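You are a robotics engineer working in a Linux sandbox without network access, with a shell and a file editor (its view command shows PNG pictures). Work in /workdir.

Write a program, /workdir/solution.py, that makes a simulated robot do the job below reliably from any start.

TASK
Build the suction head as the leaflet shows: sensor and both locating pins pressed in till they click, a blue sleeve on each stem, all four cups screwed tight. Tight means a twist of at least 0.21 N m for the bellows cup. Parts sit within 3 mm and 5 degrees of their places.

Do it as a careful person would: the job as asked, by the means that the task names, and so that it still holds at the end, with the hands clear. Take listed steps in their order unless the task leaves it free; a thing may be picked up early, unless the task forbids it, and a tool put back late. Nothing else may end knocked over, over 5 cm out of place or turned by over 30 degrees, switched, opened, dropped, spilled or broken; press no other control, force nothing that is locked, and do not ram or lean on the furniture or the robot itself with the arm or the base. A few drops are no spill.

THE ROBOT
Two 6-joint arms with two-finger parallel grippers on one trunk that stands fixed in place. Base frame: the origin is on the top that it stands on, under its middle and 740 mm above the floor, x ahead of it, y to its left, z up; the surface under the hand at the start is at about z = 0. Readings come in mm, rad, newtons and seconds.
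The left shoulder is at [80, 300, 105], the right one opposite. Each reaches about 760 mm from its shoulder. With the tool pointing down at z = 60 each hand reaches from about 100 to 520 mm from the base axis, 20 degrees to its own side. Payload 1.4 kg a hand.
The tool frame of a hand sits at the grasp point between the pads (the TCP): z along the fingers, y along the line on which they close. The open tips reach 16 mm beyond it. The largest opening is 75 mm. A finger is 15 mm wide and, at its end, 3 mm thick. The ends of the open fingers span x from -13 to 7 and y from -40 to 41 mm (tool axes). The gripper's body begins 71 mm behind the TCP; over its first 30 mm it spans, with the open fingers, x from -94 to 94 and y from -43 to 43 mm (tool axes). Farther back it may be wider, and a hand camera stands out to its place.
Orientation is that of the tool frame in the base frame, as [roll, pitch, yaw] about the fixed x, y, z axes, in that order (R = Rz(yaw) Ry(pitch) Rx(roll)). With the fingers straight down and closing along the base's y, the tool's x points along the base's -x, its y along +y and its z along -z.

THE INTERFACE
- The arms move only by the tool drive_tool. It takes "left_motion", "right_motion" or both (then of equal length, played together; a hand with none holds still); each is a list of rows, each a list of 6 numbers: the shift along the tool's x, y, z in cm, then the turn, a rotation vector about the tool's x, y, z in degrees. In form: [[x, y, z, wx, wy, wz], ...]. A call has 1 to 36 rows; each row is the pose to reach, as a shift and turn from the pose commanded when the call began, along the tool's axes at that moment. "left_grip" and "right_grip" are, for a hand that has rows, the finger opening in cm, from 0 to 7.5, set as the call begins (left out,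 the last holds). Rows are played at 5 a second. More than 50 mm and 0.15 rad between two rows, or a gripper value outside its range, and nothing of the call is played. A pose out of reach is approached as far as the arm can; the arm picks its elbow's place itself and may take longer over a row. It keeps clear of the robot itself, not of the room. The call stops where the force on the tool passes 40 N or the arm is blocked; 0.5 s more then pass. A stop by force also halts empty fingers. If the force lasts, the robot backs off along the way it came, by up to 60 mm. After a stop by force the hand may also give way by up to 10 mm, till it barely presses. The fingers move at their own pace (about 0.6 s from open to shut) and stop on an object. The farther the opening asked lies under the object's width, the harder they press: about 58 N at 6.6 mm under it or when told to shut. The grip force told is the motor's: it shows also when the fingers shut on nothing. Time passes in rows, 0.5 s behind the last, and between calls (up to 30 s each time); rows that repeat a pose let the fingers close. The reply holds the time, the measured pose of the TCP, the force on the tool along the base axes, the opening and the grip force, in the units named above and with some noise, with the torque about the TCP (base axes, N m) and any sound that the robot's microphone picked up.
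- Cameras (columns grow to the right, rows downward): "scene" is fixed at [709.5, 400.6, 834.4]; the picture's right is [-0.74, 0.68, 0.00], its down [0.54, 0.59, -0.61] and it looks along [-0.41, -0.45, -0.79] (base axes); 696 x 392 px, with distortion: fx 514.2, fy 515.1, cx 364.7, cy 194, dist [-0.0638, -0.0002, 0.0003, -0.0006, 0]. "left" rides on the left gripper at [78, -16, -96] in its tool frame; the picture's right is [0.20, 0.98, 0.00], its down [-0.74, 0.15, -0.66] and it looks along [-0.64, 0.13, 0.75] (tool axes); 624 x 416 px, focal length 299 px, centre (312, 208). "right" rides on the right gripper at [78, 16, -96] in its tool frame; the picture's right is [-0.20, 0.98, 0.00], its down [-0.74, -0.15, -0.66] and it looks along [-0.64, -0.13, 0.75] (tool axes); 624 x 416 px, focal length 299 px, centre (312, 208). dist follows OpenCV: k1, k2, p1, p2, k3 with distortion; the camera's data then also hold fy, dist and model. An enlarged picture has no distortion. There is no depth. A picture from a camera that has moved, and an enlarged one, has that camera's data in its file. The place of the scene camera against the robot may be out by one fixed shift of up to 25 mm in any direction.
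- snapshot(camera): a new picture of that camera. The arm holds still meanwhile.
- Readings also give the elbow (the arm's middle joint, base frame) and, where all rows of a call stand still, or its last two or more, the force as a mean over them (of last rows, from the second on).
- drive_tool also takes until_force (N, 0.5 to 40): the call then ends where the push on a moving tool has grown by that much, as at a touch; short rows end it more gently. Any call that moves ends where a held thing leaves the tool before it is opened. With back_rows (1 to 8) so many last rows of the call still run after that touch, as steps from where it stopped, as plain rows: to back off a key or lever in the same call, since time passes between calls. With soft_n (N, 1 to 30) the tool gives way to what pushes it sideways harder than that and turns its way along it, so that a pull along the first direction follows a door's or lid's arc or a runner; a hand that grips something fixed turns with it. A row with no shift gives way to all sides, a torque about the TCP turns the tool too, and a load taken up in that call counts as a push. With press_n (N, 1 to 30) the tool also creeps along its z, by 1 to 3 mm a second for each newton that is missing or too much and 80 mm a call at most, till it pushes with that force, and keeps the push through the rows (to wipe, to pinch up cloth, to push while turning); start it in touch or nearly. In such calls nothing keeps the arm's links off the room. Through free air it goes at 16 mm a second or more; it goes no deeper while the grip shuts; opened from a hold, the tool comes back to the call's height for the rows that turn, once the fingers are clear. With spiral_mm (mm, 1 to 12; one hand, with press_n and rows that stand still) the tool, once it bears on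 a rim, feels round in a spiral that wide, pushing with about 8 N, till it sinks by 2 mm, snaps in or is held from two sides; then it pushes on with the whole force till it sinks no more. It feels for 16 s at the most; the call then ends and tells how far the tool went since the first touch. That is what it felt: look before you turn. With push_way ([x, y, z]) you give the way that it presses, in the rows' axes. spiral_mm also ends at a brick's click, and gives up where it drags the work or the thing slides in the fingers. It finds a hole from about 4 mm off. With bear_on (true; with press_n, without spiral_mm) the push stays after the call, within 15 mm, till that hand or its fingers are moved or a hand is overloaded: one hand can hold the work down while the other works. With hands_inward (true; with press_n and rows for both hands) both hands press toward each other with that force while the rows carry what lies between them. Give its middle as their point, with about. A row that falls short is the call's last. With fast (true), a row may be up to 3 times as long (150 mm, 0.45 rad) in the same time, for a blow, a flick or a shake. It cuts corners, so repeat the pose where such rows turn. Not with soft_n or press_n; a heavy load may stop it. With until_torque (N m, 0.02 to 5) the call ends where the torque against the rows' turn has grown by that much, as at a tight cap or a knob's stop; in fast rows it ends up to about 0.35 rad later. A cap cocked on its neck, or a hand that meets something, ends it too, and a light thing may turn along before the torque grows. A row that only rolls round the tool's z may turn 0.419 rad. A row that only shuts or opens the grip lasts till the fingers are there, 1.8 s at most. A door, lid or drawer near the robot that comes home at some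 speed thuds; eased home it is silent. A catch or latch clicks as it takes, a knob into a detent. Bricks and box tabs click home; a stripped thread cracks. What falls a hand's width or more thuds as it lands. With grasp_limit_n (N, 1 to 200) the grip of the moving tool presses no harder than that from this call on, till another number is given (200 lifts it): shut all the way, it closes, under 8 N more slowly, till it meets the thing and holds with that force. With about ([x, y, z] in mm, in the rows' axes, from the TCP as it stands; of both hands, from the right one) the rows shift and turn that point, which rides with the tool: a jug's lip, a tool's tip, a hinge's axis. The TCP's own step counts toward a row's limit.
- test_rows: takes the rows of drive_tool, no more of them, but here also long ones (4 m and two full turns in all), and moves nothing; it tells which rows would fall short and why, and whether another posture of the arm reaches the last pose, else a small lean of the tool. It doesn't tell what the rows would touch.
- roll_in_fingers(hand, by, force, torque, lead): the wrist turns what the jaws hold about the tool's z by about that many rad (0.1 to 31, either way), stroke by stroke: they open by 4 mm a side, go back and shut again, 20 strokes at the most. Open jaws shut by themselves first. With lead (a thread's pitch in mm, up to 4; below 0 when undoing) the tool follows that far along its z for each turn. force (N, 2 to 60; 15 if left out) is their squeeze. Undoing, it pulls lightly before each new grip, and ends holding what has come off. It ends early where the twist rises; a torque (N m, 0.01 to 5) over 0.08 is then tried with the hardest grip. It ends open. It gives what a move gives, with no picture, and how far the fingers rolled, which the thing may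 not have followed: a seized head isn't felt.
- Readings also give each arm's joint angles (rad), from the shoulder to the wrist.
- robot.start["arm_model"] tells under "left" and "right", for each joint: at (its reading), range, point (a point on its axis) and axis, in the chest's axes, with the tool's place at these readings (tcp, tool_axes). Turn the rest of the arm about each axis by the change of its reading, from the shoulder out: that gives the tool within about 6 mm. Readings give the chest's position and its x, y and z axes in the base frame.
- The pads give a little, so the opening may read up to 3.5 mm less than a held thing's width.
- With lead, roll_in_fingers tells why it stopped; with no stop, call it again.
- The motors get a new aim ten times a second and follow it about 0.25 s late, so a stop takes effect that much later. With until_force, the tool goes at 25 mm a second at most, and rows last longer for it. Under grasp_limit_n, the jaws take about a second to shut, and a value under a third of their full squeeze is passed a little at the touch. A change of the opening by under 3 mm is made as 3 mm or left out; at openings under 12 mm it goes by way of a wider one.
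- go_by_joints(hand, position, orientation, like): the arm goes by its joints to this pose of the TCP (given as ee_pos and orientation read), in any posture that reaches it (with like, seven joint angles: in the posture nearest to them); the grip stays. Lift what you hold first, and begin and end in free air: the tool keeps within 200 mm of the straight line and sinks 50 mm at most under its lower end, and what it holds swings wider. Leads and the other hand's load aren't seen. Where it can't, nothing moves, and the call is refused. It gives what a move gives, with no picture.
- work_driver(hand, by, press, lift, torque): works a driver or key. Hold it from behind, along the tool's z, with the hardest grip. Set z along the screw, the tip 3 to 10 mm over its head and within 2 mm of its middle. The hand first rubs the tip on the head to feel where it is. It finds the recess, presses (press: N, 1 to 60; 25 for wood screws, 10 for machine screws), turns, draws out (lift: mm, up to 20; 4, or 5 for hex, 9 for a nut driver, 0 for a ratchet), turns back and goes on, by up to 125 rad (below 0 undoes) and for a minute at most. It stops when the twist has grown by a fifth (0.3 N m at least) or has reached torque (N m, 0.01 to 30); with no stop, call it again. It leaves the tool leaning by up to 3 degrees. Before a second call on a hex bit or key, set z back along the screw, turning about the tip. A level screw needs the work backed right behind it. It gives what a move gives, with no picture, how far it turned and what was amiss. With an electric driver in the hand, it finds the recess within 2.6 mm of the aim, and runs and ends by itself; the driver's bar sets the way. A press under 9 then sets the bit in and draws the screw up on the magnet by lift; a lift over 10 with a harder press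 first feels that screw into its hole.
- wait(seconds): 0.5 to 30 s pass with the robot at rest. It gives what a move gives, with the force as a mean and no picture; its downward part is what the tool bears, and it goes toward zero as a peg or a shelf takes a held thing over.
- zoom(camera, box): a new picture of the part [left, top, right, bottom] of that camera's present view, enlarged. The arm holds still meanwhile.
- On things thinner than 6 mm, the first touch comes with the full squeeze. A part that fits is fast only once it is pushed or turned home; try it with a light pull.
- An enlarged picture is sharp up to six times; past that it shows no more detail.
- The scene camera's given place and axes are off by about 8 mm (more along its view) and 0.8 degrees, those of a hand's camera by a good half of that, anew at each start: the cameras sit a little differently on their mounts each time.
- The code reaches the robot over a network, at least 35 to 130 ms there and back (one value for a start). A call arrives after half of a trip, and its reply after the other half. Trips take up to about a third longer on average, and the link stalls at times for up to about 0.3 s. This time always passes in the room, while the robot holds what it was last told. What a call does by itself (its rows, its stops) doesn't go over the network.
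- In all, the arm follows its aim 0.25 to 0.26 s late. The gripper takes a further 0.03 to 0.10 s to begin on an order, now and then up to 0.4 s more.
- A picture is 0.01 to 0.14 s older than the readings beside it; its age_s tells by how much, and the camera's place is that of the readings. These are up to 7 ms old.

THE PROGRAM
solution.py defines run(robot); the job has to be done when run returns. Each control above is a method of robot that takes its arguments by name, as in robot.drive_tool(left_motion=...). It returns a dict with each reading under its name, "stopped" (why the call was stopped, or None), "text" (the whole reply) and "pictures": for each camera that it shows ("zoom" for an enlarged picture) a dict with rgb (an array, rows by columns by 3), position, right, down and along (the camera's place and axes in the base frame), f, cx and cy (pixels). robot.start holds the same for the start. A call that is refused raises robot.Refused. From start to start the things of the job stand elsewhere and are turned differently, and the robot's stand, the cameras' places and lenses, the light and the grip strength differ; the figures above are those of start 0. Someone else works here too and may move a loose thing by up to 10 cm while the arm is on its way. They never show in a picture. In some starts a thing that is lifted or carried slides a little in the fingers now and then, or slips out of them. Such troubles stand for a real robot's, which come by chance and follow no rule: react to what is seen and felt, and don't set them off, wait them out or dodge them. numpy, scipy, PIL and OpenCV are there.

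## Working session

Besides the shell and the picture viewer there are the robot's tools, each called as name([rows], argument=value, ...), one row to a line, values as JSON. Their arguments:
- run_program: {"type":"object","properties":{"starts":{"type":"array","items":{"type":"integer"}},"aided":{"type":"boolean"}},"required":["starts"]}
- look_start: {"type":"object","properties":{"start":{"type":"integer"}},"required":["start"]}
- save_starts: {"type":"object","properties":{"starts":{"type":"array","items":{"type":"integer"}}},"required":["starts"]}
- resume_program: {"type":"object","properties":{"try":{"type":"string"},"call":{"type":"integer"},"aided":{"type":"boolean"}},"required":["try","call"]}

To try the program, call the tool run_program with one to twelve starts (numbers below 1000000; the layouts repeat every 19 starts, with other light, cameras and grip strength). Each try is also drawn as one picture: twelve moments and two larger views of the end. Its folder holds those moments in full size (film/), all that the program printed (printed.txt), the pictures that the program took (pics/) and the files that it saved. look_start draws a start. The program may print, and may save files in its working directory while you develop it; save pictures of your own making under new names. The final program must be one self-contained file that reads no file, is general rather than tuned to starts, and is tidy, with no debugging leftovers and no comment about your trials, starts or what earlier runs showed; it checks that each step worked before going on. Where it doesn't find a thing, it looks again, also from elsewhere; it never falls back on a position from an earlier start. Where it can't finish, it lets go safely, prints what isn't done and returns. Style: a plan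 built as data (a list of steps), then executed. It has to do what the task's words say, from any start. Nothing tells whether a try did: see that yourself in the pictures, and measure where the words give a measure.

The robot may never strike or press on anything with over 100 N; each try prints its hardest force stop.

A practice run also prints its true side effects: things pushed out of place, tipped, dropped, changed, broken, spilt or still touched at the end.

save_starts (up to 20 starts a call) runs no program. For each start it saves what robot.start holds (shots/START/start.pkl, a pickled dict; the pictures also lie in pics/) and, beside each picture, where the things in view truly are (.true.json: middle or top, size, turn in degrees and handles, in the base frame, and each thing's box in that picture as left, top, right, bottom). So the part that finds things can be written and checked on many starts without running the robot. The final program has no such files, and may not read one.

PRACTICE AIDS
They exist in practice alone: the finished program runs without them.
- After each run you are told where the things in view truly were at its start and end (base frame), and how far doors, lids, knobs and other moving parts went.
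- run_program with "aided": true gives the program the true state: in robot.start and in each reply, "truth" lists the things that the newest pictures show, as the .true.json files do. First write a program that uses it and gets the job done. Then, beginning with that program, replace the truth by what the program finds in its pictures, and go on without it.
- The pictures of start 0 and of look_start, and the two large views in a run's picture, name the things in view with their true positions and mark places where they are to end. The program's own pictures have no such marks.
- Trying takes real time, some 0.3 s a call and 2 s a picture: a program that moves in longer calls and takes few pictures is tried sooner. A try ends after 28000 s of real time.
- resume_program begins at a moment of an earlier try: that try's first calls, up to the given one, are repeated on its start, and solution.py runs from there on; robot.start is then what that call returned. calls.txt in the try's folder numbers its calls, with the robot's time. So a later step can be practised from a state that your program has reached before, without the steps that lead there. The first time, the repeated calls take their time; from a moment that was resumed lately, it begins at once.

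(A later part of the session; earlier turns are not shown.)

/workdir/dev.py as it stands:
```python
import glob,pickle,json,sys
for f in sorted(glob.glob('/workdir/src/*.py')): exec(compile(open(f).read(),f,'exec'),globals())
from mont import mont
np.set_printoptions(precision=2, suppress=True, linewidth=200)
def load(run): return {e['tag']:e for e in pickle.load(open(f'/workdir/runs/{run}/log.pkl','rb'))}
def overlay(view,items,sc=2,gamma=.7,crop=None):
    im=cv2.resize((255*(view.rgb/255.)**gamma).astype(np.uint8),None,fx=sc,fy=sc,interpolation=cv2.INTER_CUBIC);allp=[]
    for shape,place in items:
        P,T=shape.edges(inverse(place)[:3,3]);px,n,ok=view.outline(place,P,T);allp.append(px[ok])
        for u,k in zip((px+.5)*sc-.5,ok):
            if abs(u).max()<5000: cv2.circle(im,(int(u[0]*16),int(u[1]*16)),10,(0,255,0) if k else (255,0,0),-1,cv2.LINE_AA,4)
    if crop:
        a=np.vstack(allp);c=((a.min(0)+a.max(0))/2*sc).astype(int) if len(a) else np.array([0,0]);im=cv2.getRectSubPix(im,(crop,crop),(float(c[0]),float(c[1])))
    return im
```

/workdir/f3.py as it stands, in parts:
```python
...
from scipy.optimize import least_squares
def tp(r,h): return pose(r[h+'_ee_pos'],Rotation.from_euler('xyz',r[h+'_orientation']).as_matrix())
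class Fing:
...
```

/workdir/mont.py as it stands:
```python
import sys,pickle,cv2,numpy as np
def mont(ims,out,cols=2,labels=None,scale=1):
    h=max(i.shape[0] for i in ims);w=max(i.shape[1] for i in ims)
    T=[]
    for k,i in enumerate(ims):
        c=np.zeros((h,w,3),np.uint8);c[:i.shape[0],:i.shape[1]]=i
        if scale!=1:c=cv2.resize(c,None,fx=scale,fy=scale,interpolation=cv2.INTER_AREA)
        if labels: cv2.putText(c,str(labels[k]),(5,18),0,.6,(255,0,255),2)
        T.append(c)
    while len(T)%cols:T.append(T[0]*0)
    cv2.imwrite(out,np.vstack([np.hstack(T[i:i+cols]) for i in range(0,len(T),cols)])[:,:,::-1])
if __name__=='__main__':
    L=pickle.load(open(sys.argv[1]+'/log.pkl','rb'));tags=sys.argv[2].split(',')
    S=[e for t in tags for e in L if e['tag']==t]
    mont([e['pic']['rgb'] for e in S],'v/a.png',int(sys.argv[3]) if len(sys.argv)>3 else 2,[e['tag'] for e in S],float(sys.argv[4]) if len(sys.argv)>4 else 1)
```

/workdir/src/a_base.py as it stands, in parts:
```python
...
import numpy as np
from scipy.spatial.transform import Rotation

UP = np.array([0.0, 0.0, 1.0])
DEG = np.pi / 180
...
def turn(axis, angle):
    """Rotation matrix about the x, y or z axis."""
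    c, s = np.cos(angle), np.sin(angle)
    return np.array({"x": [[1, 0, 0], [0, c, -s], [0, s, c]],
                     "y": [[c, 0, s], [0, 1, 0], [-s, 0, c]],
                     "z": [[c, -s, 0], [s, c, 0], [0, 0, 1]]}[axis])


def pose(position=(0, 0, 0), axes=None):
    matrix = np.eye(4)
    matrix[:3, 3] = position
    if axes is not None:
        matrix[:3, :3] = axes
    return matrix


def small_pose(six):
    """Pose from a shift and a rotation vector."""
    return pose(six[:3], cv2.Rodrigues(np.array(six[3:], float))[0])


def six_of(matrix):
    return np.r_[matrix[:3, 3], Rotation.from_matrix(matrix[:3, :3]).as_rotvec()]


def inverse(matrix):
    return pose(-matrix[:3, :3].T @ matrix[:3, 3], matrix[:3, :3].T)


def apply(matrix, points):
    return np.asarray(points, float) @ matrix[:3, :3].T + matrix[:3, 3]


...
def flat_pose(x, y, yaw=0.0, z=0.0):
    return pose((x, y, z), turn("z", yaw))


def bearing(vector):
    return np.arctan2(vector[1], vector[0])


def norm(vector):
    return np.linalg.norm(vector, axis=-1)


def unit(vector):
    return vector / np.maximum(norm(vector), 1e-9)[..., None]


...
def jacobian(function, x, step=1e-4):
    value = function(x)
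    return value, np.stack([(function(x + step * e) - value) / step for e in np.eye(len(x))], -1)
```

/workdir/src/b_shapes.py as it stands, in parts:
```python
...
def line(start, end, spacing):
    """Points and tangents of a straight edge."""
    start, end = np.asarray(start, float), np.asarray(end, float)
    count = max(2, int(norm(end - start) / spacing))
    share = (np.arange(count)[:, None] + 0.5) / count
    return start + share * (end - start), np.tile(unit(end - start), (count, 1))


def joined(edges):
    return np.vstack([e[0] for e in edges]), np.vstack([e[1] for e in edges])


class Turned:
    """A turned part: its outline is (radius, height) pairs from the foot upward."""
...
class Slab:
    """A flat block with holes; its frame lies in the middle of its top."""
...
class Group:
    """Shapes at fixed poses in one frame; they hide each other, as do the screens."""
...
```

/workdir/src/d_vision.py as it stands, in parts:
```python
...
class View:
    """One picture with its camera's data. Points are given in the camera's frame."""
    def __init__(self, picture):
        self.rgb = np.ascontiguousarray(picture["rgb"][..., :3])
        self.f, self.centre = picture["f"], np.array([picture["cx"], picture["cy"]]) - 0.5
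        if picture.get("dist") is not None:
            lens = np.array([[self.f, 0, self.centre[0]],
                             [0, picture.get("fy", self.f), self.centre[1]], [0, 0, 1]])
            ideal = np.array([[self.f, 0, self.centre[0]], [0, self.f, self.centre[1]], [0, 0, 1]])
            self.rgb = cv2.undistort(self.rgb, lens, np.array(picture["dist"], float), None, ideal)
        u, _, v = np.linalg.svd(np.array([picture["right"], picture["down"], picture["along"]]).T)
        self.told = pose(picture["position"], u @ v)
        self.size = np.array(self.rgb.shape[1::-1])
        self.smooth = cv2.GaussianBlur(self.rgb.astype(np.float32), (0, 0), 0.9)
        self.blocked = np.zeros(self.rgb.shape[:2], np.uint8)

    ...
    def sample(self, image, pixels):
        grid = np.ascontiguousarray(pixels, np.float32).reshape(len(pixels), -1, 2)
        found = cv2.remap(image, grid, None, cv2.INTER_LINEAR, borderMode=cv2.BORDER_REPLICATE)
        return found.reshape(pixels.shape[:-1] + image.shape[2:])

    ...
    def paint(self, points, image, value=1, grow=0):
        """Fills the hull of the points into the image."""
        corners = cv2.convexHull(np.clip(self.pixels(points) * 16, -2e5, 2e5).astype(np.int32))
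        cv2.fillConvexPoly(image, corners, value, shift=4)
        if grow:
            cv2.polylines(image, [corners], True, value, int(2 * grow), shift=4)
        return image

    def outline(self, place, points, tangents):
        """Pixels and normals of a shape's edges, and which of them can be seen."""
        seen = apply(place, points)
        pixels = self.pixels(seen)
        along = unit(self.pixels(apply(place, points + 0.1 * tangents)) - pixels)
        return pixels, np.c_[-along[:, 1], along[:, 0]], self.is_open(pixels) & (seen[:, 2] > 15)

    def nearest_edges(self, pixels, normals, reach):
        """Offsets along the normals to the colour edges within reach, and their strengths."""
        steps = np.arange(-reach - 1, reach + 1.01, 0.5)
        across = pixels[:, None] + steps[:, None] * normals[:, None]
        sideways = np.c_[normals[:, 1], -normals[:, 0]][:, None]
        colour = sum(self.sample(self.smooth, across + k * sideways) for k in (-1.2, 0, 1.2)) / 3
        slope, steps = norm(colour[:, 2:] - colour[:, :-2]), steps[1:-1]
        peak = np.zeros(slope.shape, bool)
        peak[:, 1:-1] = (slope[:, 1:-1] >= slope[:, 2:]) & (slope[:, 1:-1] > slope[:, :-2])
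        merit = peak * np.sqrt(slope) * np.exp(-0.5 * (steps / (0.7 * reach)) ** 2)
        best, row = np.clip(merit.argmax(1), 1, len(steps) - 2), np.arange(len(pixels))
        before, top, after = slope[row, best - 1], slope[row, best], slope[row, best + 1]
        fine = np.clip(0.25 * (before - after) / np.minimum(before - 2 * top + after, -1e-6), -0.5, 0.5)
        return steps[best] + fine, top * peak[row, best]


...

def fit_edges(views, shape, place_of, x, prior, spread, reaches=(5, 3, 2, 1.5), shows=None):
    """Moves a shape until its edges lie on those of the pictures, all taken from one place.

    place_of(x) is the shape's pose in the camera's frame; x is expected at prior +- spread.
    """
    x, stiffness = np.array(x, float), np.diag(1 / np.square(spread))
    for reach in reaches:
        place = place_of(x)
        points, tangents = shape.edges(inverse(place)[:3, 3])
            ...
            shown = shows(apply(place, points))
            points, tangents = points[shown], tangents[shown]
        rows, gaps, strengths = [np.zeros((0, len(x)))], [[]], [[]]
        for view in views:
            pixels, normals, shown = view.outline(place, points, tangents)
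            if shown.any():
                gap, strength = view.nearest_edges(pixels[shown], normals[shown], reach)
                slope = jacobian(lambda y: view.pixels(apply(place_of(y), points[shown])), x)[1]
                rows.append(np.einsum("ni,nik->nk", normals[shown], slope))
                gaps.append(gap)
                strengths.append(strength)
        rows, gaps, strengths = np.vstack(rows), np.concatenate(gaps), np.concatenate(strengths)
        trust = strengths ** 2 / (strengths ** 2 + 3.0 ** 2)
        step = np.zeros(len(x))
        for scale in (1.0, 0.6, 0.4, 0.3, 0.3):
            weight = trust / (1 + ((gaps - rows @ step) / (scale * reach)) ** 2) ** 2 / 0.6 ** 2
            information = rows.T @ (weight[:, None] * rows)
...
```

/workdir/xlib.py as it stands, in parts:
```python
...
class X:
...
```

View /workdir/v/a.png

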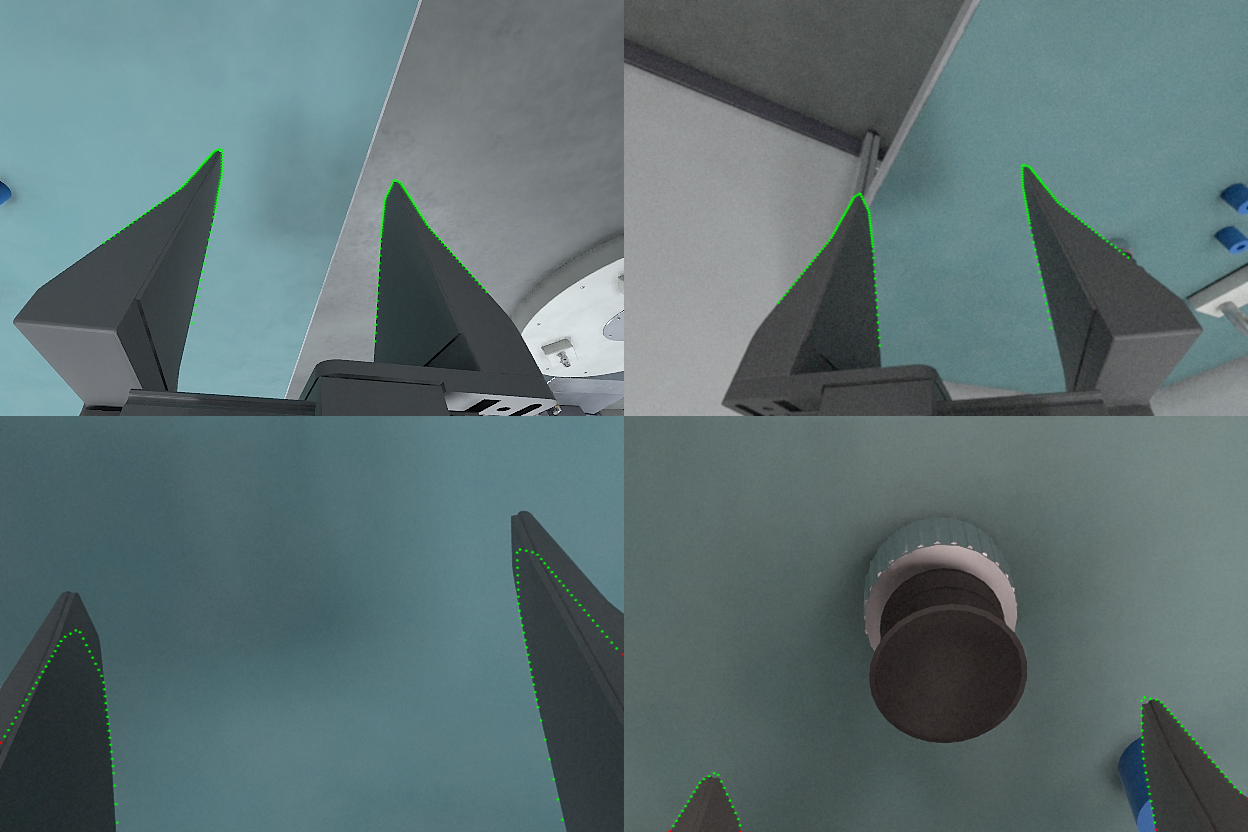

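```bash
cd /workdir; python3 - <<'E'
s=open('src/d_vision.py').read()
s=s.replace('''    def nearest_edges(''','''    def edge_score(self, pixels, normals):
        """How plainly the picture shows edges with these normals at these pixels, 0 to 1."""
        if self.slopes is None:
            soft = cv2.GaussianBlur(self.smooth, (0, 0), 0.9)
            du, dv = (cv2.Sobel(soft, cv2.CV_32F, *order) / 8 for order in ((1, 0), (0, 1)))
            self.slopes = np.dstack([(du * du).sum(2), (du * dv).sum(2), (dv * dv).sum(2)])
        uu, uv, vv = np.moveaxis(self.sample(self.slopes, pixels), -1, 0)
        a, b = normals.T
        across = np.sqrt(np.maximum(a * a * uu + 2 * a * b * uv + b * b * vv, 0))
        along = np.sqrt(np.maximum(uu + vv - across ** 2, 0))
        return np.maximum(across - 1.5 * along, 0) / (across + 2.5)

    def nearest_edges(''')
s=s.replace('''        self.blocked = np''','''        self.slopes = None
        self.blocked = np''')
s+='''

def grid(*spans):
    """All combinations of steps; a span is (half range, step), or 0 for none."""
    steps = [np.arange(-int(s[0] / s[1]), int(s[0] / s[1]) + 1) * s[1] if s else [0.0] for s in spans]
    return np.stack(np.meshgrid(*steps), -1).reshape(-1, len(spans))


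def find_edges(views, shape, place_of, prior, spread, trials, reaches=(4, 3, 2, 1.5), shows=None, keep=3):
    """Like fit_edges, but begins at the most promising of many trial offsets from the prior."""
    view, prior, place = views[0], np.array(prior, float), place_of(np.array(prior, float))
    points, tangents = shape.edges(inverse(place)[:3, 3])
    _, normals, shown = view.outline(place, points, tangents)
    if shows is not None:
        shown &= shows(apply(place, points))
    chosen = np.flatnonzero(shown)[::1 + shown.sum() // 250]
    starts = [prior]
    if len(chosen) > 10:
        pixels, slope = jacobian(lambda x: view.pixels(apply(place_of(x), points[chosen])), prior)
        moved = pixels + np.einsum("nik,tk->tni", slope, trials)
        score = view.edge_score(moved, normals[chosen]).mean(1)
        score -= 0.003 * np.sum((trials / spread) ** 2, 1)
        starts = []
        while len(starts) < keep and score.max() > -1:
            best = score.argmax()
            starts.append(prior + trials[best])
            score[np.abs(moved[:, ::8] - moved[best, ::8]).max((1, 2)) < 4] = -9
    fits = [fit_edges(views, shape, place_of, x, prior, spread, reaches, shows) for x in starts]
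    return max(fits, key=lambda f: f.share - 0.003 * np.sum(((f.x - prior) / spread) ** 2))
'''
open('src/d_vision.py','w').write(s)
E
cat > src/c_things.py <<'E'


# ---------------------------------------------------------------- the things of the job

SLEEVE = Turned([(10.5, 0), (10.5, 22)], rings=[(10.5, 0), (10.5, 22), (4.6, 22)], flanks=[0])
SENSOR = Turned([(8.5, 0), (8.5, 11.99), (12, 12), (12, 50), (10.8, 50.01), (10.8, 55), (9.5, 56)],
                rings=[(8.5, 0), (12, 12), (10.8, 50.01), (10.8, 55)], flanks=[0, 2])
PIN = Turned([(6.5, 0), (6.5, 11.99), (9, 12), (9, 42), (3, 58)],
             rings=[(6.5, 0), (9, 12), (3, 58)], flanks=[0, 2, 3])
CUP = Turned([(15.2, 0), (15.2, 12), (8, 12.01), (12, 18), (9, 21), (12, 25), (9, 29), (14, 36), (14, 37)],
             rings=[(15.2, 0), (15.2, 12), (12, 18), (14, 36.5)], flanks=[0])
STEM = Turned([(4, 0), (4, 28)], rings=[(4, 0), (4, 28)], flanks=[0])
PLATE_TOP = 58.0
STEM_PLACES = [(x, y) for x in (-68, 68) for y in (-36, 36)]
PLATE = Slab(92, 58, 12, [((0, 0), 9), ((0, -42), 7), ((0, 42), 7)])
HOLDER_TOP = 20.0
HOLDER = Slab(80, 28, 20, [((0, 0), 9), ((-55, 0), 7), ((55, 0), 7)])


class Fingers:
    """The two fingers at an opening, in the tool's frame."""

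    TIP = 16.0

    def __init__(self, opening):
        self.opening = opening

    def corner(self, side, x, outward, z):
        return np.array([x, side * (self.opening / 2 + outward), z])

    def edges(self, eye):
        outer = [(7, 2.5, 14), (7, 7.0, -12.1), (7, 18.4, -40)]
        inner = [(7, 2.5, 14), (7, 0, 16), (-4.8, 0, 16), (-16.8, 0, 2.6), (-43.2, 0, -35)]
        return joined([line(self.corner(side, *a), self.corner(side, *b), 1.5)
                       for side in (-1, 1) for path in (outer, inner) for a, b in zip(path, path[1:])])

    def hulls(self):
        """Convex pieces that cover the fingers and the body behind them."""
        tip = [(7, 0, 16), (7, 3, 16), (-5, 0, 16), (-5, 3, 16)]
        waist = [(7, 0, -12), (7, 7, -12), (-28, 0, -12), (-28, 7, -12)]
        root = [(x, outward, z) for x in (8, -60) for outward in (0, 25) for z in (-50, -64)]
        body = [(x, y, z) for x in (10, -94) for y in (-65, 65) for z in (-54, -75)]
        return [np.array([self.corner(side, *p) for p in piece])
                for side in (-1, 1) for piece in (tip + waist, waist + root)] + [np.array(body, float)]
E
cat >> dev.py <<'E'
def tp(r,h): return pose(r[h+'_ee_pos'],Rotation.from_euler('xyz',r[h+'_orientation']).as_matrix())
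def block(v,M,w):
    for hl in Fingers(w).hulls(): v.paint(apply(inverse(M),hl),v.blocked,1,2*v.f/299)
def dimfit(items,D,make,free,iters=4,sc=.7):
    # items: dicts views, place_of, x, prior, spread, shows ; make(D)->shape ; finite differences need equal point counts, so use curve distance
    from scipy.spatial import cKDTree
    D=np.array(D,float);free=list(free)
    for it in range(iters):
        H=np.zeros((len(free),)*2);g=np.zeros(len(free));shares=[]
        for I in items:
            mk=I.get('make',make)
            f=fit_edges(I['views'],mk(D),I['place_of'],I['x'],I['prior'],I['spread'],(4,3,2) if it<2 else (2.5,2),I.get('shows'));I['x']=f.x;I['fit']=f;shares.append(f.share)
            eye=inverse(f.place)[:3,3];P,T=mk(D).edges(eye)
            if I.get('shows'): k=I['shows'](apply(f.place,P));P,T=P[k],T[k]
            dP=[]
            for j in free:
                D2=D.copy();D2[j]+=1e-3;Q,_=mk(D2).edges(eye);d,i=cKDTree(Q).query(P);dP.append(np.where(d[:,None]<.01,(Q[i]-P)/1e-3,0))
            A=[];b=[];w=[]
            for v in I['views']:
                px,n,ok=v.outline(f.place,P,T)
                if not ok.any():continue
                gap,st=v.nearest_edges(px[ok],n[ok],(4 if it<2 else 2)*(1.5 if v.f>400 else 1))
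                Jx=np.einsum('ni,nik->nk',n[ok],jacobian(lambda y:v.pixels(apply(I['place_of'](y),P[ok])),f.x)[1])
                Jd=np.stack([((v.pixels(apply(f.place,P[ok]+1e-3*d[ok]))-px[ok])*n[ok]).sum(1)/1e-3 for d in dP],1)
                A.append(np.c_[Jd,Jx]);b.append(gap);w.append(st**2/(st**2+9)/(1+(gap/(sc*(3 if it<2 else 1.3)))**2)**2/.36)
            A,b,w=np.vstack(A),np.concatenate(b),np.concatenate(w);n=len(free)
            HH=A.T@(w[:,None]*A);gg=A.T@(w*b);S=np.diag(1/np.square(I['spread']));HH[n:,n:]+=S;gg[n:]+=S@(I['prior']-f.x)
            K=HH[:n,n:]@np.linalg.inv(HH[n:,n:]);H+=HH[:n,:n]-K@HH[n:,:n];g+=gg[:n]-K@gg[n:]
        D[free]+=np.linalg.solve(H+np.eye(len(free)),g)
    print('dims',D,'sd',np.sqrt(np.diag(np.linalg.inv(H+np.eye(len(free))))),'shares',np.round(shares,2));return D
E
cat > f4.py <<'E'
from dev import *
L=load('004_start1');v=View(L['m13']['pic']);M0=inverse(tp(L['m13']['read'],'right'))@v.told
f=find_edges([v,View(L['z13']['pic'])],Fingers(75),lambda x:inverse(M0@small_pose(x)),np.zeros(6),np.array([3,3,5,.006,.006,.006]),grid((9,1),(9,1),(12,4),0,0,0));M=inverse(f.place);print('mount',f.x[:3],f.x[3:]/DEG,f.share)
pickle.dump(M,open('v/M1.pkl','wb'))
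Pl=flat_pose(318.2,-289.8,-np.pi/2,58)
def make(D):
    hx,hy,th,r0,r1,py,sx,sy,sh,sr=D;st=Turned([(sr,0),(sr,sh)],[(sr,0),(sr,sh)],[0])
    return Group([(Slab(hx,hy,th,[((0,0),r0),((0,-py),r1),((0,py),r1)]),np.eye(4))]+[(st,pose((a*sx,b*sy,0))) for a in(-1,1) for b in(-1,1)])
D=[92,58,12,9,7,42,68,36,28,4];X=pickle.load(open('v/p2.pkl','rb'))[10:].reshape(-1,6);items=[]
for i in range(8):
    vs=[View(L[f'm{i}']['pic'])]+([View(L['z0']['pic'])] if i==0 else [])
    for v in vs: block(v,M,75)
    C=pose(v.told[:3,3]+X[i,:3],Rotation.from_rotvec(X[i,3:]).as_matrix()@v.told[:3,:3])
    po=lambda x,C=C:inverse(C)@Pl@small_pose(x);sp=np.array([5,5,5,.03,.03,.03])
    f=fit_edges(vs,make(D),po,np.zeros(6),np.zeros(6),sp,(8,6,4,3))
    items.append(dict(views=vs,place_of=po,x=f.x,prior=np.zeros(6),spread=sp))
D=dimfit(items,D,make,[0,1,2,3,4,6,7,8,9],6)
mont([overlay(I['views'][-1],[(make(D),I['fit'].place)],1) for I in(items[0],items[1],items[6],items[7])],'v/a.png',2)
E
time python3 f4.py
```

```text
mount [-0.63  1.92 -1.91] [ 0.28 -0.41 -0.1 ] 0.9030837004405287
dims [91.96 58.03 15.34  9.32  6.34 42.   68.03 36.   29.79  3.87] sd [0.06 0.04 0.12 0.02 0.02 0.04 0.02 0.07 0.01] shares [0.95 0.96 0.93 0.97 0.92 0.89 0.95 0.9 ]
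real	0m5.470s
user	0m4.519s
sys	0m0.229s
```

View /workdir/v/a.png

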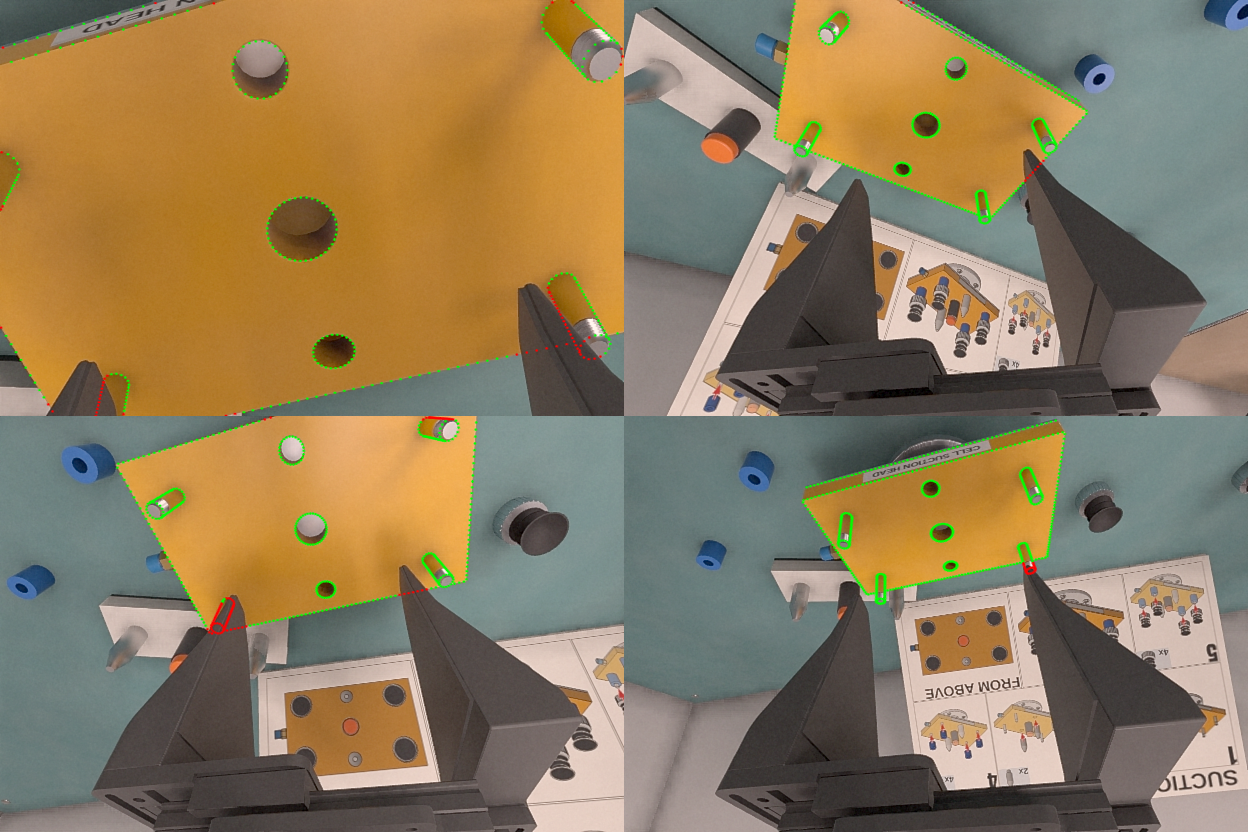

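```bash
cd /workdir; sed -i 's/^STEM = .*/STEM = Turned([(3.95, 0), (3.95, 29.4), (3.3, 30)], rings=[(3.95, 0), (3.3, 30)], flanks=[0])/; s/^PLATE = .*/PLATE = Slab(92, 58, 15.3, [((0, 0), 9.3), ((0, -42), 6.3), ((0, 42), 6.3)])/; s/^HOLDER = .*/HOLDER = Slab(80, 28, 20, [((0, 0), 9.3), ((-55, 0), 6.3), ((55, 0), 6.3)])/' src/c_things.py
cat > f5.py <<'E'
from dev import *
L=load('006_start1');K=load('004_start1');M=pickle.load(open('v/M1.pkl','rb'))
def views(L,tags):
    vs=[View(L[t]['pic']) for t in tags];return vs
E=pose((0,0,0),Rotation.from_rotvec(np.radians([1.7,-2.3,-1.6])).as_matrix())
def standing(L,tags,P,shape):
    vs=views(L,tags);r=L[tags[0]]['read']
    for v in vs:block(v,M,r['right_width'])
    T=tp(r,'right');T=pose(T[:3,3]+[0,-1,3],E[:3,:3]@T[:3,:3]);C=T@M
    po=lambda x:inverse(C)@pose(P)@small_pose(np.r_[x,0]);sp=np.array([5,5,4,.015,.015])
    f=find_edges(vs,shape,po,np.zeros(5),sp,grid((10,.7),(10,.7),(4,4),0,0))
    return dict(views=vs,place_of=po,x=f.x,prior=np.zeros(5),spread=sp)
def held(tags,foot,shape):
    vs=views(L,tags);r=L[tags[0]]['read'];w=r['right_width']
    def shows(P):
        Q=apply(M,P);return (np.abs(Q[:,1])<w/2-1.5)|(Q[:,2]>18)
    po=lambda x:inverse(M)@pose((x[0],x[1],foot+x[2]),turn('y',x[3])@turn('x',np.pi+x[4]));sp=np.array([4,.5,4,.04,.008])
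    f=find_edges(vs,shape,po,np.zeros(5),sp,grid((6,.5),0,(6,.5),(.06,.03),0),shows=shows)
    return dict(views=vs,place_of=po,x=f.x,prior=np.zeros(5),spread=sp,shows=shows)
ims=[]
def run(name,make,D,free,st,P,foot):
    I=[standing(l,t,p,make(D)) for l,t,p in st+[(L,[name+'0'],P),(L,[name+'1'],P)]]+[held([name+'4',name+'5'],foot,make(D)),held([name+'3'],foot,make(D))]
    D=dimfit(I,D,make,free,6);print(name,[i['x'][:3] for i in I],np.degrees(I[-2]['x'][3:]))
    for i,k,sc in((I[0],-1,2),(I[-2],0,3.3),(I[-2],1,1.5)):ims.append(overlay(i['views'][k],[(make(D),i['fit'].place)],sc*(.75 if name=='cup' else 1),crop=400))
run('slv',lambda D:Turned([(D[0],0),(D[0],D[1])],[(D[0],0),(D[0],D[1]),(D[2],D[1])],[0]),[10.5,22,4.6],[1,2],[(K,['m11','z11'],(255,-426,0))],(255,-426,0),21)
run('sen',lambda D:Turned([(D[0],0),(D[0],11.99),(12,12),(12,D[1]),(D[2],D[1]+.01),(D[2],D[3]),(D[2]-1.2,56)],[(D[0],D[4]),(12,12),(D[2],D[1]+.01),(D[2],D[3])],[0,2]),[9,50,10.8,55,0.5],[1,2,3,4],[(K,['m9','z9'],(401,-416,8))],(401,-416,8),44)
run('pin',lambda D:Turned([(6,0),(6,11.99),(9,12),(9,D[0]),(D[1],58)],[(6,D[2]),(9,12),(D[1],58)],[0,2,3]),[42,3,.5],[0,1,2],[(K,['m9','z9'],(384,-468,8))],(384,-468,8),39)
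run('cup',lambda D:Turned([(D[0],0),(D[0],D[1]),(8,D[1]+.01),(D[2],D[3]),(9,21),(12,25),(9,29),(D[4],36),(D[4],37)],[(D[0],0),(D[5],D[1]),(D[2],D[3]),(D[4],D[6])],[0]),[15.3,12,12,18,14,15,36.5],[0,1,2,3,4],[(K,['m13','z13'],(177,-436,0))],(177,-436,0),19)
mont(ims,'v/a.png',3)
E
time python3 f5.py
```

```text
dims [10.5  22.17  4.48] sd [0.14 0.02] shares [0.97 0.96 0.96 0.97 0.94]
slv [array([-1.91,  3.35,  2.11]), array([-1.9 ,  2.9 ,  3.14]), array([-1.25,  3.23,  3.14]), array([ 2.3 , -0.11, -3.35]), array([ 2.2 , -0.13, -3.18])] [ 1.37 -0.33]
dims [ 9.   49.11 10.61 56.05  0.97] sd [0.2  0.03 0.19 0.13] shares [0.78 0.82 0.71 0.78 0.62]
sen [array([ 0.44,  3.1 , -0.11]), array([ 1.22,  1.94, -0.39]), array([-0.23,  1.26,  2.44]), array([-0.56,  0.14, -2.18]), array([-1.34,  0.21, -2.51])] [-0.08 -0.61]
dims [41.87  3.    2.1 ] sd [0.16 0.03 0.14] shares [0.73 0.86 0.85 0.81 0.92]
pin [array([-0.76,  2.65,  1.73]), array([-1.15,  2.69,  3.49]), array([-0.73,  2.58,  3.88]), array([-0.29,  0.14, -4.91]), array([-1.18, -0.05, -3.17])] [-0.13 -0.18]
dims [15.09 12.89 12.21 18.38 13.91 15.   36.5 ] sd [0.03 0.08 0.03 0.08 0.04] shares [0.77 0.64 0.44 0.69 0.65]
cup [array([-5.7 , 10.38, 12.11]), array([-4.19,  4.74,  9.71]), array([-1.52,  2.82,  4.32]), array([ 2.73,  0.34, -6.65]), array([ 3.78,  0.65, -7.99])] [-0.15  0.28]
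real	0m5.658s
user	0m3.970s
sys	0m0.418s
```

View /workdir/v/a.png

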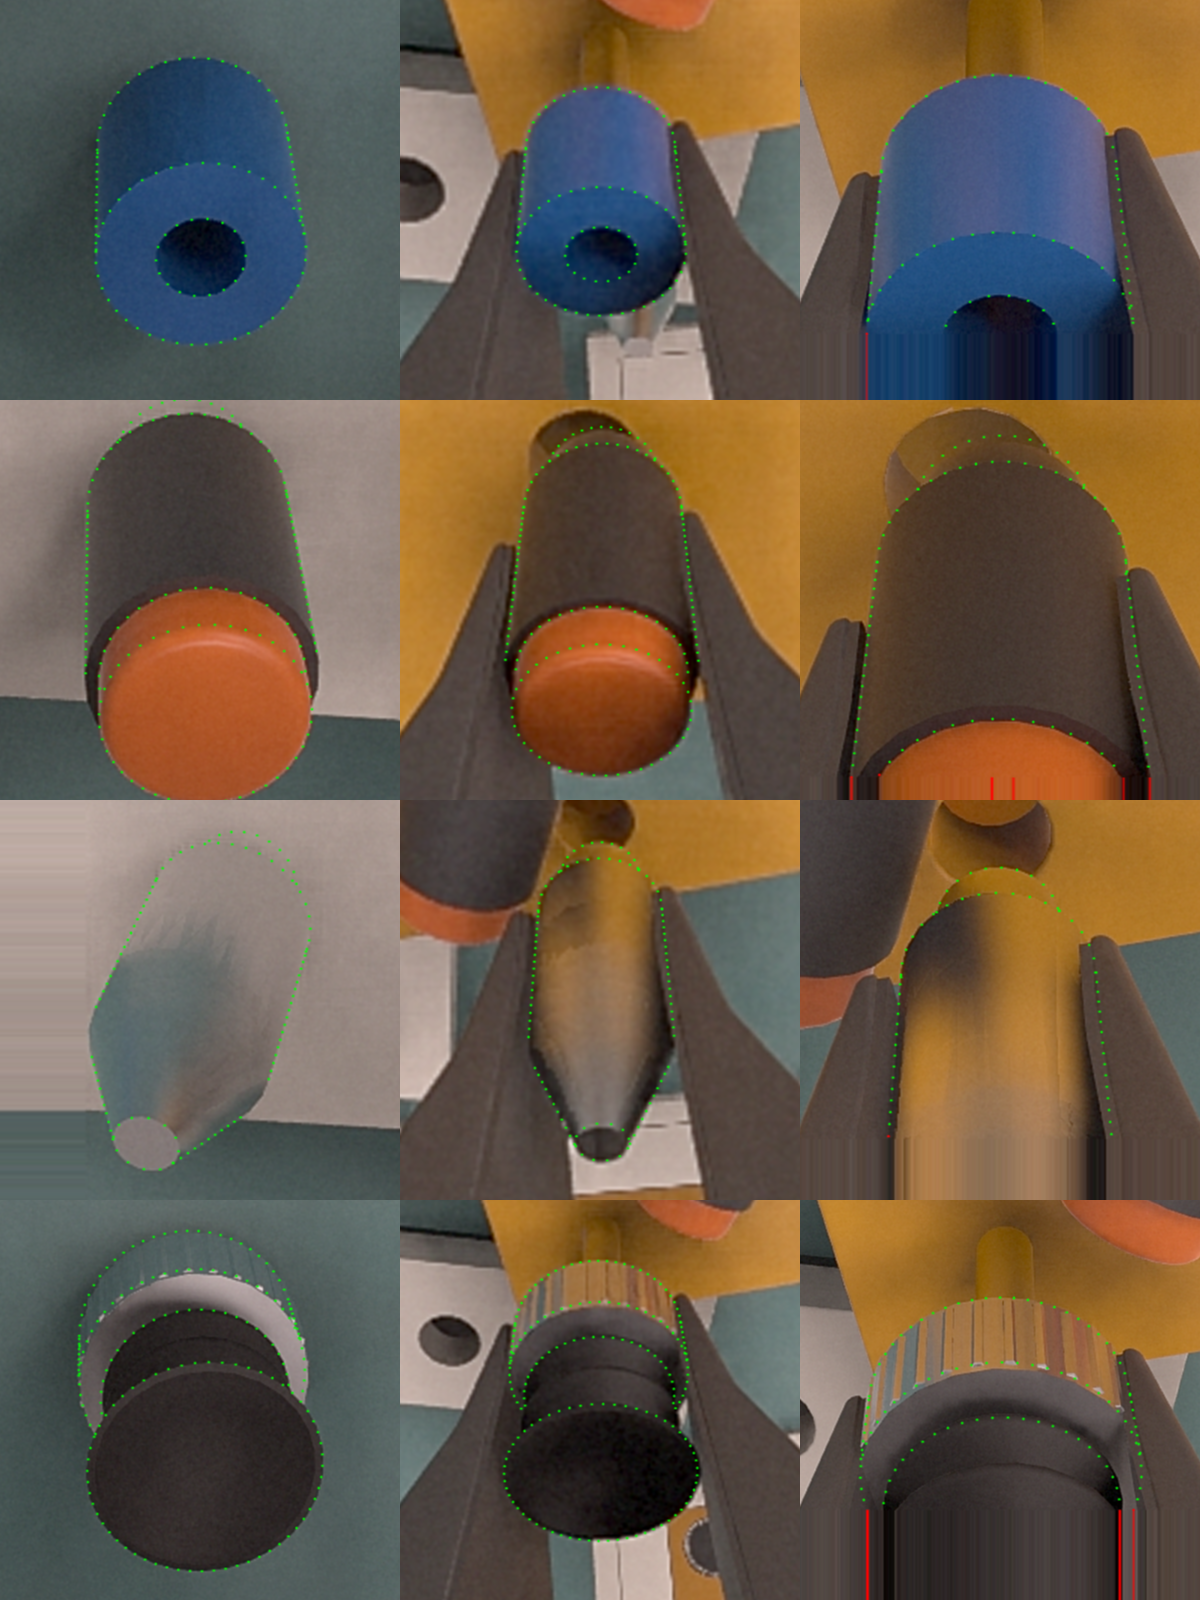

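```bash
cd /workdir
cat > src/e_reach.py <<'E'


# ---------------------------------------------------------------- the arms' geometry
# A posture is six angles: swing, shoulder, elbow, wrist pitch, wrist tilt, roll.

BASES = {"left": np.array([60.0, 300.0, 105.0]), "right": np.array([60.0, -300.0, 105.0])}
SHOULDER_OUT, UPPER_ARM, FOREARM, WRIST_DROP = 20.0, 264.0, np.array([245.0, 0, 60.0]), 74.0
WRIST_TO_TCP = np.array([44.0, 0, 166.3])
LOWEST = np.array([-2.5, -0.45, 0.035, -1.536, -1.5, -2.059])
HIGHEST = np.array([2.5, 2.059, 3.054, 1.536, 1.5, 2.059])
LEVERS = np.array([380.0, 380, 330, 240, 170, 110])
DOWN = np.diag([-1.0, 1, -1])


def turns(axis, angles):
    return Rotation.from_euler(axis, np.reshape(angles, (-1, 1))).as_matrix()


def links(hand, postures):
    """The shoulder, elbow and wrist points, the wrist's axes and the tool's pose for each posture."""
    q = np.atleast_2d(postures)
    swing = turns("z", q[:, 0])
    shoulder = BASES[hand] + swing[:, :, 0] * SHOULDER_OUT
    elbow = shoulder + (swing @ turns("y", q[:, 1]))[:, :, 2] * UPPER_ARM
    knuckle = elbow + swing @ turns("y", q[:, 1] + q[:, 2] - np.pi / 2) @ FOREARM
    wrist_axes = swing @ turns("y", q[:, 1:4].sum(1) - np.pi)
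    wrist = knuckle - wrist_axes[:, :, 2] * WRIST_DROP
    tool = np.tile(np.eye(4), (len(q), 1, 1))
    tool[:, :3, :3] = wrist_axes @ turns("x", q[:, 4]) @ turns("z", q[:, 5]) @ DOWN
    tool[:, :3, 3] = wrist + tool[:, :3, :3] @ WRIST_TO_TCP
    return shoulder, elbow, knuckle, wrist, wrist_axes, tool


def tool_of(hand, posture):
    return links(hand, posture)[-1][0]


def posture_of(hand, tool):
    """The posture that puts the tool there, or None; joint ends are not looked at."""
    wrist = tool[:3, 3] - tool[:3, :3] @ WRIST_TO_TCP - BASES[hand]
    swing = bearing(wrist)
    rest = turn("z", -swing) @ tool[:3, :3] @ DOWN
    pitch = np.arctan2(rest[0, 2], rest[2, 2])
    out = norm(wrist[:2]) - SHOULDER_OUT + WRIST_DROP * np.sin(pitch)
    high = wrist[2] + WRIST_DROP * np.cos(pitch)
    span = np.hypot(out, high)
    cosine = (UPPER_ARM ** 2 + span ** 2 - FOREARM @ FOREARM) / (2 * UPPER_ARM * span)
    if abs(cosine) >= 1:
        return None
    shoulder = np.arctan2(out, high) - np.arccos(cosine)
    elbow = (np.arctan2(out - UPPER_ARM * np.sin(shoulder), high - UPPER_ARM * np.cos(shoulder))
             + np.arctan2(FOREARM[2], FOREARM[0]) - shoulder)
    return np.array([swing, shoulder, elbow, pitch + np.pi - shoulder - elbow,
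                     -np.arcsin(rest[1, 2]), np.arctan2(rest[1, 0], rest[1, 1])])


def leeway(posture):
    """How far the posture is from the joints' ends and from a stretched elbow."""
    if posture is None:
        return -1.0
    return min((posture - LOWEST).min(), (HIGHEST - posture).min(), posture[2] - 0.5)


def hand_axes(heading, lean=0.0):
    """Tool axes with the camera looking along the heading and the fingers leaning that way."""
    return turn("z", heading) @ turn("y", -lean) @ DOWN


def hand_balls(hand, opening):
    """Balls (x, y, z, radius) that fill the gripper and its camera, in the tool's frame."""
    balls = []
    for z, back, thick in [(14.5, -4, 3), (8, -10, 4), (1, -17, 5.5), (-7, -28, 6.5), (-16, -42, 9),
                           (-27, -60, 13), (-40, -86, 19), (-54, -84, 25)]:
        for x in np.linspace(back, 7 - thick / 2, 2 + int(-back / (thick + 3))):
            balls += [(x, side * (opening + thick) / 2, z, thick / 2) for side in (-1, 1)]
    wide = max(opening / 2 + 25, 43) - 16
    balls += [(x, y, -76, 19) for x in (-79, -55, -31, -7) for y in np.linspace(-wide, wide, 4)]
    balls += [(-44, 0, z, 35) for z in (-110, -140)] + [(-82, 0, -105, 18)]
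    camera = np.array([85, 17 if hand == "right" else -17, -104])
    balls += [(*(camera + k * (np.array([-15, 0, -125]) - camera)), 9) for k in (0.25, 0.5, 0.75)]
    return np.array(balls + [(*camera, 19)], float)


def arm_balls(hand, postures, carried):
    """Centres and radii of balls that fill the arm; those carried by the tool come first."""
    shoulder, elbow, knuckle, wrist, wrist_axes, tool = links(hand, postures)
    moved = np.einsum("nij,kj->nki", tool[:, :3, :3], carried[:, :3]) + tool[:, None, :3, 3]
    rest = [(wrist, 40), (wrist + 62 * wrist_axes[:, :, 0], 38)]
    rest += [(elbow + k * (knuckle - elbow), 48) for k in np.linspace(0, 1, 6)]
    rest += [(shoulder + k * (elbow - shoulder), 42) for k in (-0.3, 0, 0.2, 0.4, 0.6, 0.8)]
    centres = np.concatenate([moved, np.stack([c for c, _ in rest], 1)], 1)
    return centres, np.r_[carried[:, 3], [r for _, r in rest]]


class Obstacles:
    """What an arm has to keep off: convex blocks, upright posts and balls."""

    def __init__(self):
        self.blocks, self.posts, self.balls = [], [], np.zeros((0, 4))

    def add_block(self, place, faces):
        """Faces are (outward normal, distance from the origin) in the block's own frame."""
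        normals = np.array([n for n, _ in faces], float) @ place[:3, :3].T
        self.blocks.append((normals, np.array([d for _, d in faces]) + normals @ place[:3, 3]))

    def add_box(self, place, half_x, half_y, top=0.0):
        self.add_block(place, [((1, 0, 0), half_x), ((-1, 0, 0), half_x), ((0, 1, 0), half_y),
                               ((0, -1, 0), half_y), (UP, top)])

    def add_post(self, position, radius, top):
        self.posts.append((position[0], position[1], radius, top))

    def distance(self, points, reach=150.0):
        """The distance of each point from the nearest obstacle, up to the reach."""
        flat = points.reshape(-1, 3)
        least = np.full(len(flat), reach)
        low, high = flat.min(0) - reach, flat.max(0) + reach
        for normals, offsets in self.blocks:
            least = np.minimum(least, (flat @ normals.T - offsets).max(1))
        for x, y, radius, top in self.posts:
            if low[0] < x < high[0] and low[1] < y < high[1] and low[2] < top:
                aside, above = np.hypot(flat[:, 0] - x, flat[:, 1] - y) - radius, flat[:, 2] - top
                least = np.minimum(least, np.where((aside > 0) & (above > 0), np.hypot(aside, above),
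                                                   np.maximum(aside, above)))
        for ball in self.balls[((self.balls[:, :3] > low) & (self.balls[:, :3] < high)).all(1)]:
            least = np.minimum(least, norm(flat - ball[:3]) - ball[3])
        return least.reshape(points.shape[:-1])

    def clearance(self, hand, postures, carried, floor=0.0):
        """The least gap of the arm in each posture to the obstacles, the table and itself."""
        centres, radii = arm_balls(hand, postures, carried)
        moving, count = centres[:, :-6], len(carried)
        gaps = np.minimum(self.distance(moving, 100.0), moving[..., 2] - floor) - radii[:-6]
        bulky = np.flatnonzero(carried[:, 3] > 9)
        own = norm(centres[:, bulky, None] - centres[:, None, count + 8:]) - radii[bulky, None] - radii[-1]
        return np.minimum(gaps.min(1), own.min((1, 2)))


def travel(a, b):
    """About how far the hand goes between two postures."""
    return norm((np.asarray(a) - b) * LEVERS)


def between(a, b, step):
    return np.linspace(a, b, 2 + int(travel(a, b) / step))


def find_way(clearance, start, goal, wanted=22.0):
    """Postures that lead from start to goal with a gap that grows to the wanted one, or None."""
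    ends = np.minimum(clearance(np.array([start, goal])), wanted) - 1.5

    def is_free(postures):
        needed = np.minimum(ends[0] + 0.1 * travel(postures, start), ends[1] + 0.1 * travel(postures, goal))
        return clearance(postures) >= np.minimum(needed, wanted)

    if is_free(between(start, goal, 10)).all():
        return [start, goal]
    random = np.random.default_rng(0)
    for spread in (40, 80, 140, 220):
        share = np.clip(random.uniform(-0.3, 1.3, (300, 1)), 0, 1)
        scatter = random.normal(size=(300, 6)) * random.uniform(0.3, 1, (300, 1)) * [0.6, 1, 1, 0.7, 0.15, 0.5]
        nodes = np.clip(start + share * (goal - start) + scatter * spread / LEVERS, LOWEST + 0.06, HIGHEST - 0.06)
        nodes = nodes[nodes[:, 2] > 0.55]
        nodes = np.vstack([start, goal, nodes[is_free(nodes)][:70]])
        cost, known = travel(nodes[:, None], nodes[None]) + 25.0, set()
        for _ in range(250):
            before = dijkstra(cost, indices=1, return_predecessors=True)[1]
            if before[0] < 0:
                break
            route = [0]
            while route[-1] != 1:
                route.append(before[route[-1]])
            for a, b in zip(route, route[1:]):
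                if (a, b) not in known and not is_free(between(nodes[a], nodes[b], 10)).all():
                    cost[a, b] = cost[b, a] = np.inf
                    break
                known.add((a, b))
            else:
                return list(nodes[route])
    return None
E
sed -i 's/^from scipy.spatial.transform import Rotation/from scipy.sparse.csgraph import dijkstra\nfrom scipy.spatial.transform import Rotation/' src/a_base.py
cat > e4.py <<'E'

import pickle
np.set_printoptions(precision=2, suppress=True, linewidth=200)
def run(robot):
    key=round(robot.start['pictures']['scene']['position'][0])
    hand,pl,lf={-60:('right',(318.2,-289.8,-90),(582,-183,-94)),-88:('left',(300,118,-90),(566,223,-90)),384:('right',(349,-220,-45),(502,9,-36)),-117:('right',(348,-249,-90),(582,-66,-92))}[key]
    ob=Obstacles();Pl=flat_pose(pl[0],pl[1],pl[2]*DEG,58);ob.add_box(Pl,115,75,35);ob.add_post((0,0),45,900)
    ob.add_block(flat_pose(lf[0],lf[1],lf[2]*DEG),[((1,0,0),210),((-1,0,0),210),((0,-.892,.452),86),((0,.976,.217),94),(UP,265)])
    ob.add_block(np.eye(4),[(UP,70)])
    balls=hand_balls(hand,75);cl=lambda q:ob.clearance(hand,q,balls)
    last=robot.start;log=[];rng=np.random.default_rng(1)
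    now=lambda:posture_of(hand,pose(last[hand+'_ee_pos'],Rotation.from_euler('xyz',last[hand+'_orientation']).as_matrix()))
    Q=[]
    while len(Q)<26:
        hd=rng.uniform(-np.pi,np.pi);le=rng.uniform(-.2,.5);p=Pl[:3,3]-turn('z',hd+rng.uniform(-.4,.4))[:,0]*rng.uniform(-40,190)+UP*rng.uniform(50,160)
        T=pose(p,hand_axes(hd,le)@turn('x',rng.uniform(-.15,.15)));q=posture_of(hand,T)
        if leeway(q)<.06 or cl(q)[0]<28: continue
        c=apply(T,[78,0,-96]);d=unit(Pl[:3,3]-c)@T[:3,:3]
        if d@[-.4,0,.915]<.93: continue
        Q.append(q)
    while Q:
        q0=now();q=Q.pop(int(np.argmin(travel(np.array(Q),q0))));way=find_way(cl,q0,q)
        if way is None: print('no way');continue
        P=[x for a,b in zip(way,way[1:]) for x in between(a,b,45)[1:]]+[q]*2
        pre=q0
        while P:
            rows=[six_of(inverse(tool_of(hand,pre))@tool_of(hand,x)) for x in P[:36]];pre=P[:36][-1];P=P[36:]
            rows=[[*(r[:3]/10),*(r[3:]/DEG)] for r in rows]
            try: last=robot.drive_tool(**{hand+'_motion':[[float(v) for v in r] for r in rows]})
            except robot.Refused as e: print(e);break
            if last['stopped'] or 'short' in last['text']: print(last['text'])
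        p=robot.snapshot(camera=hand)['pictures'][hand]
        log.append(dict(tag=f'c{len(log)}',cam=hand,pic=p,read={k:v for k,v in last.items() if k!='pictures'},plate=pl))
    pickle.dump(log,open('log.pkl','wb'))
E
sed -i 's/between(a,b,45)/between(a,b,16)/' e4.py; cat src/*.py e4.py > solution.py
```

```text
(no output)
```

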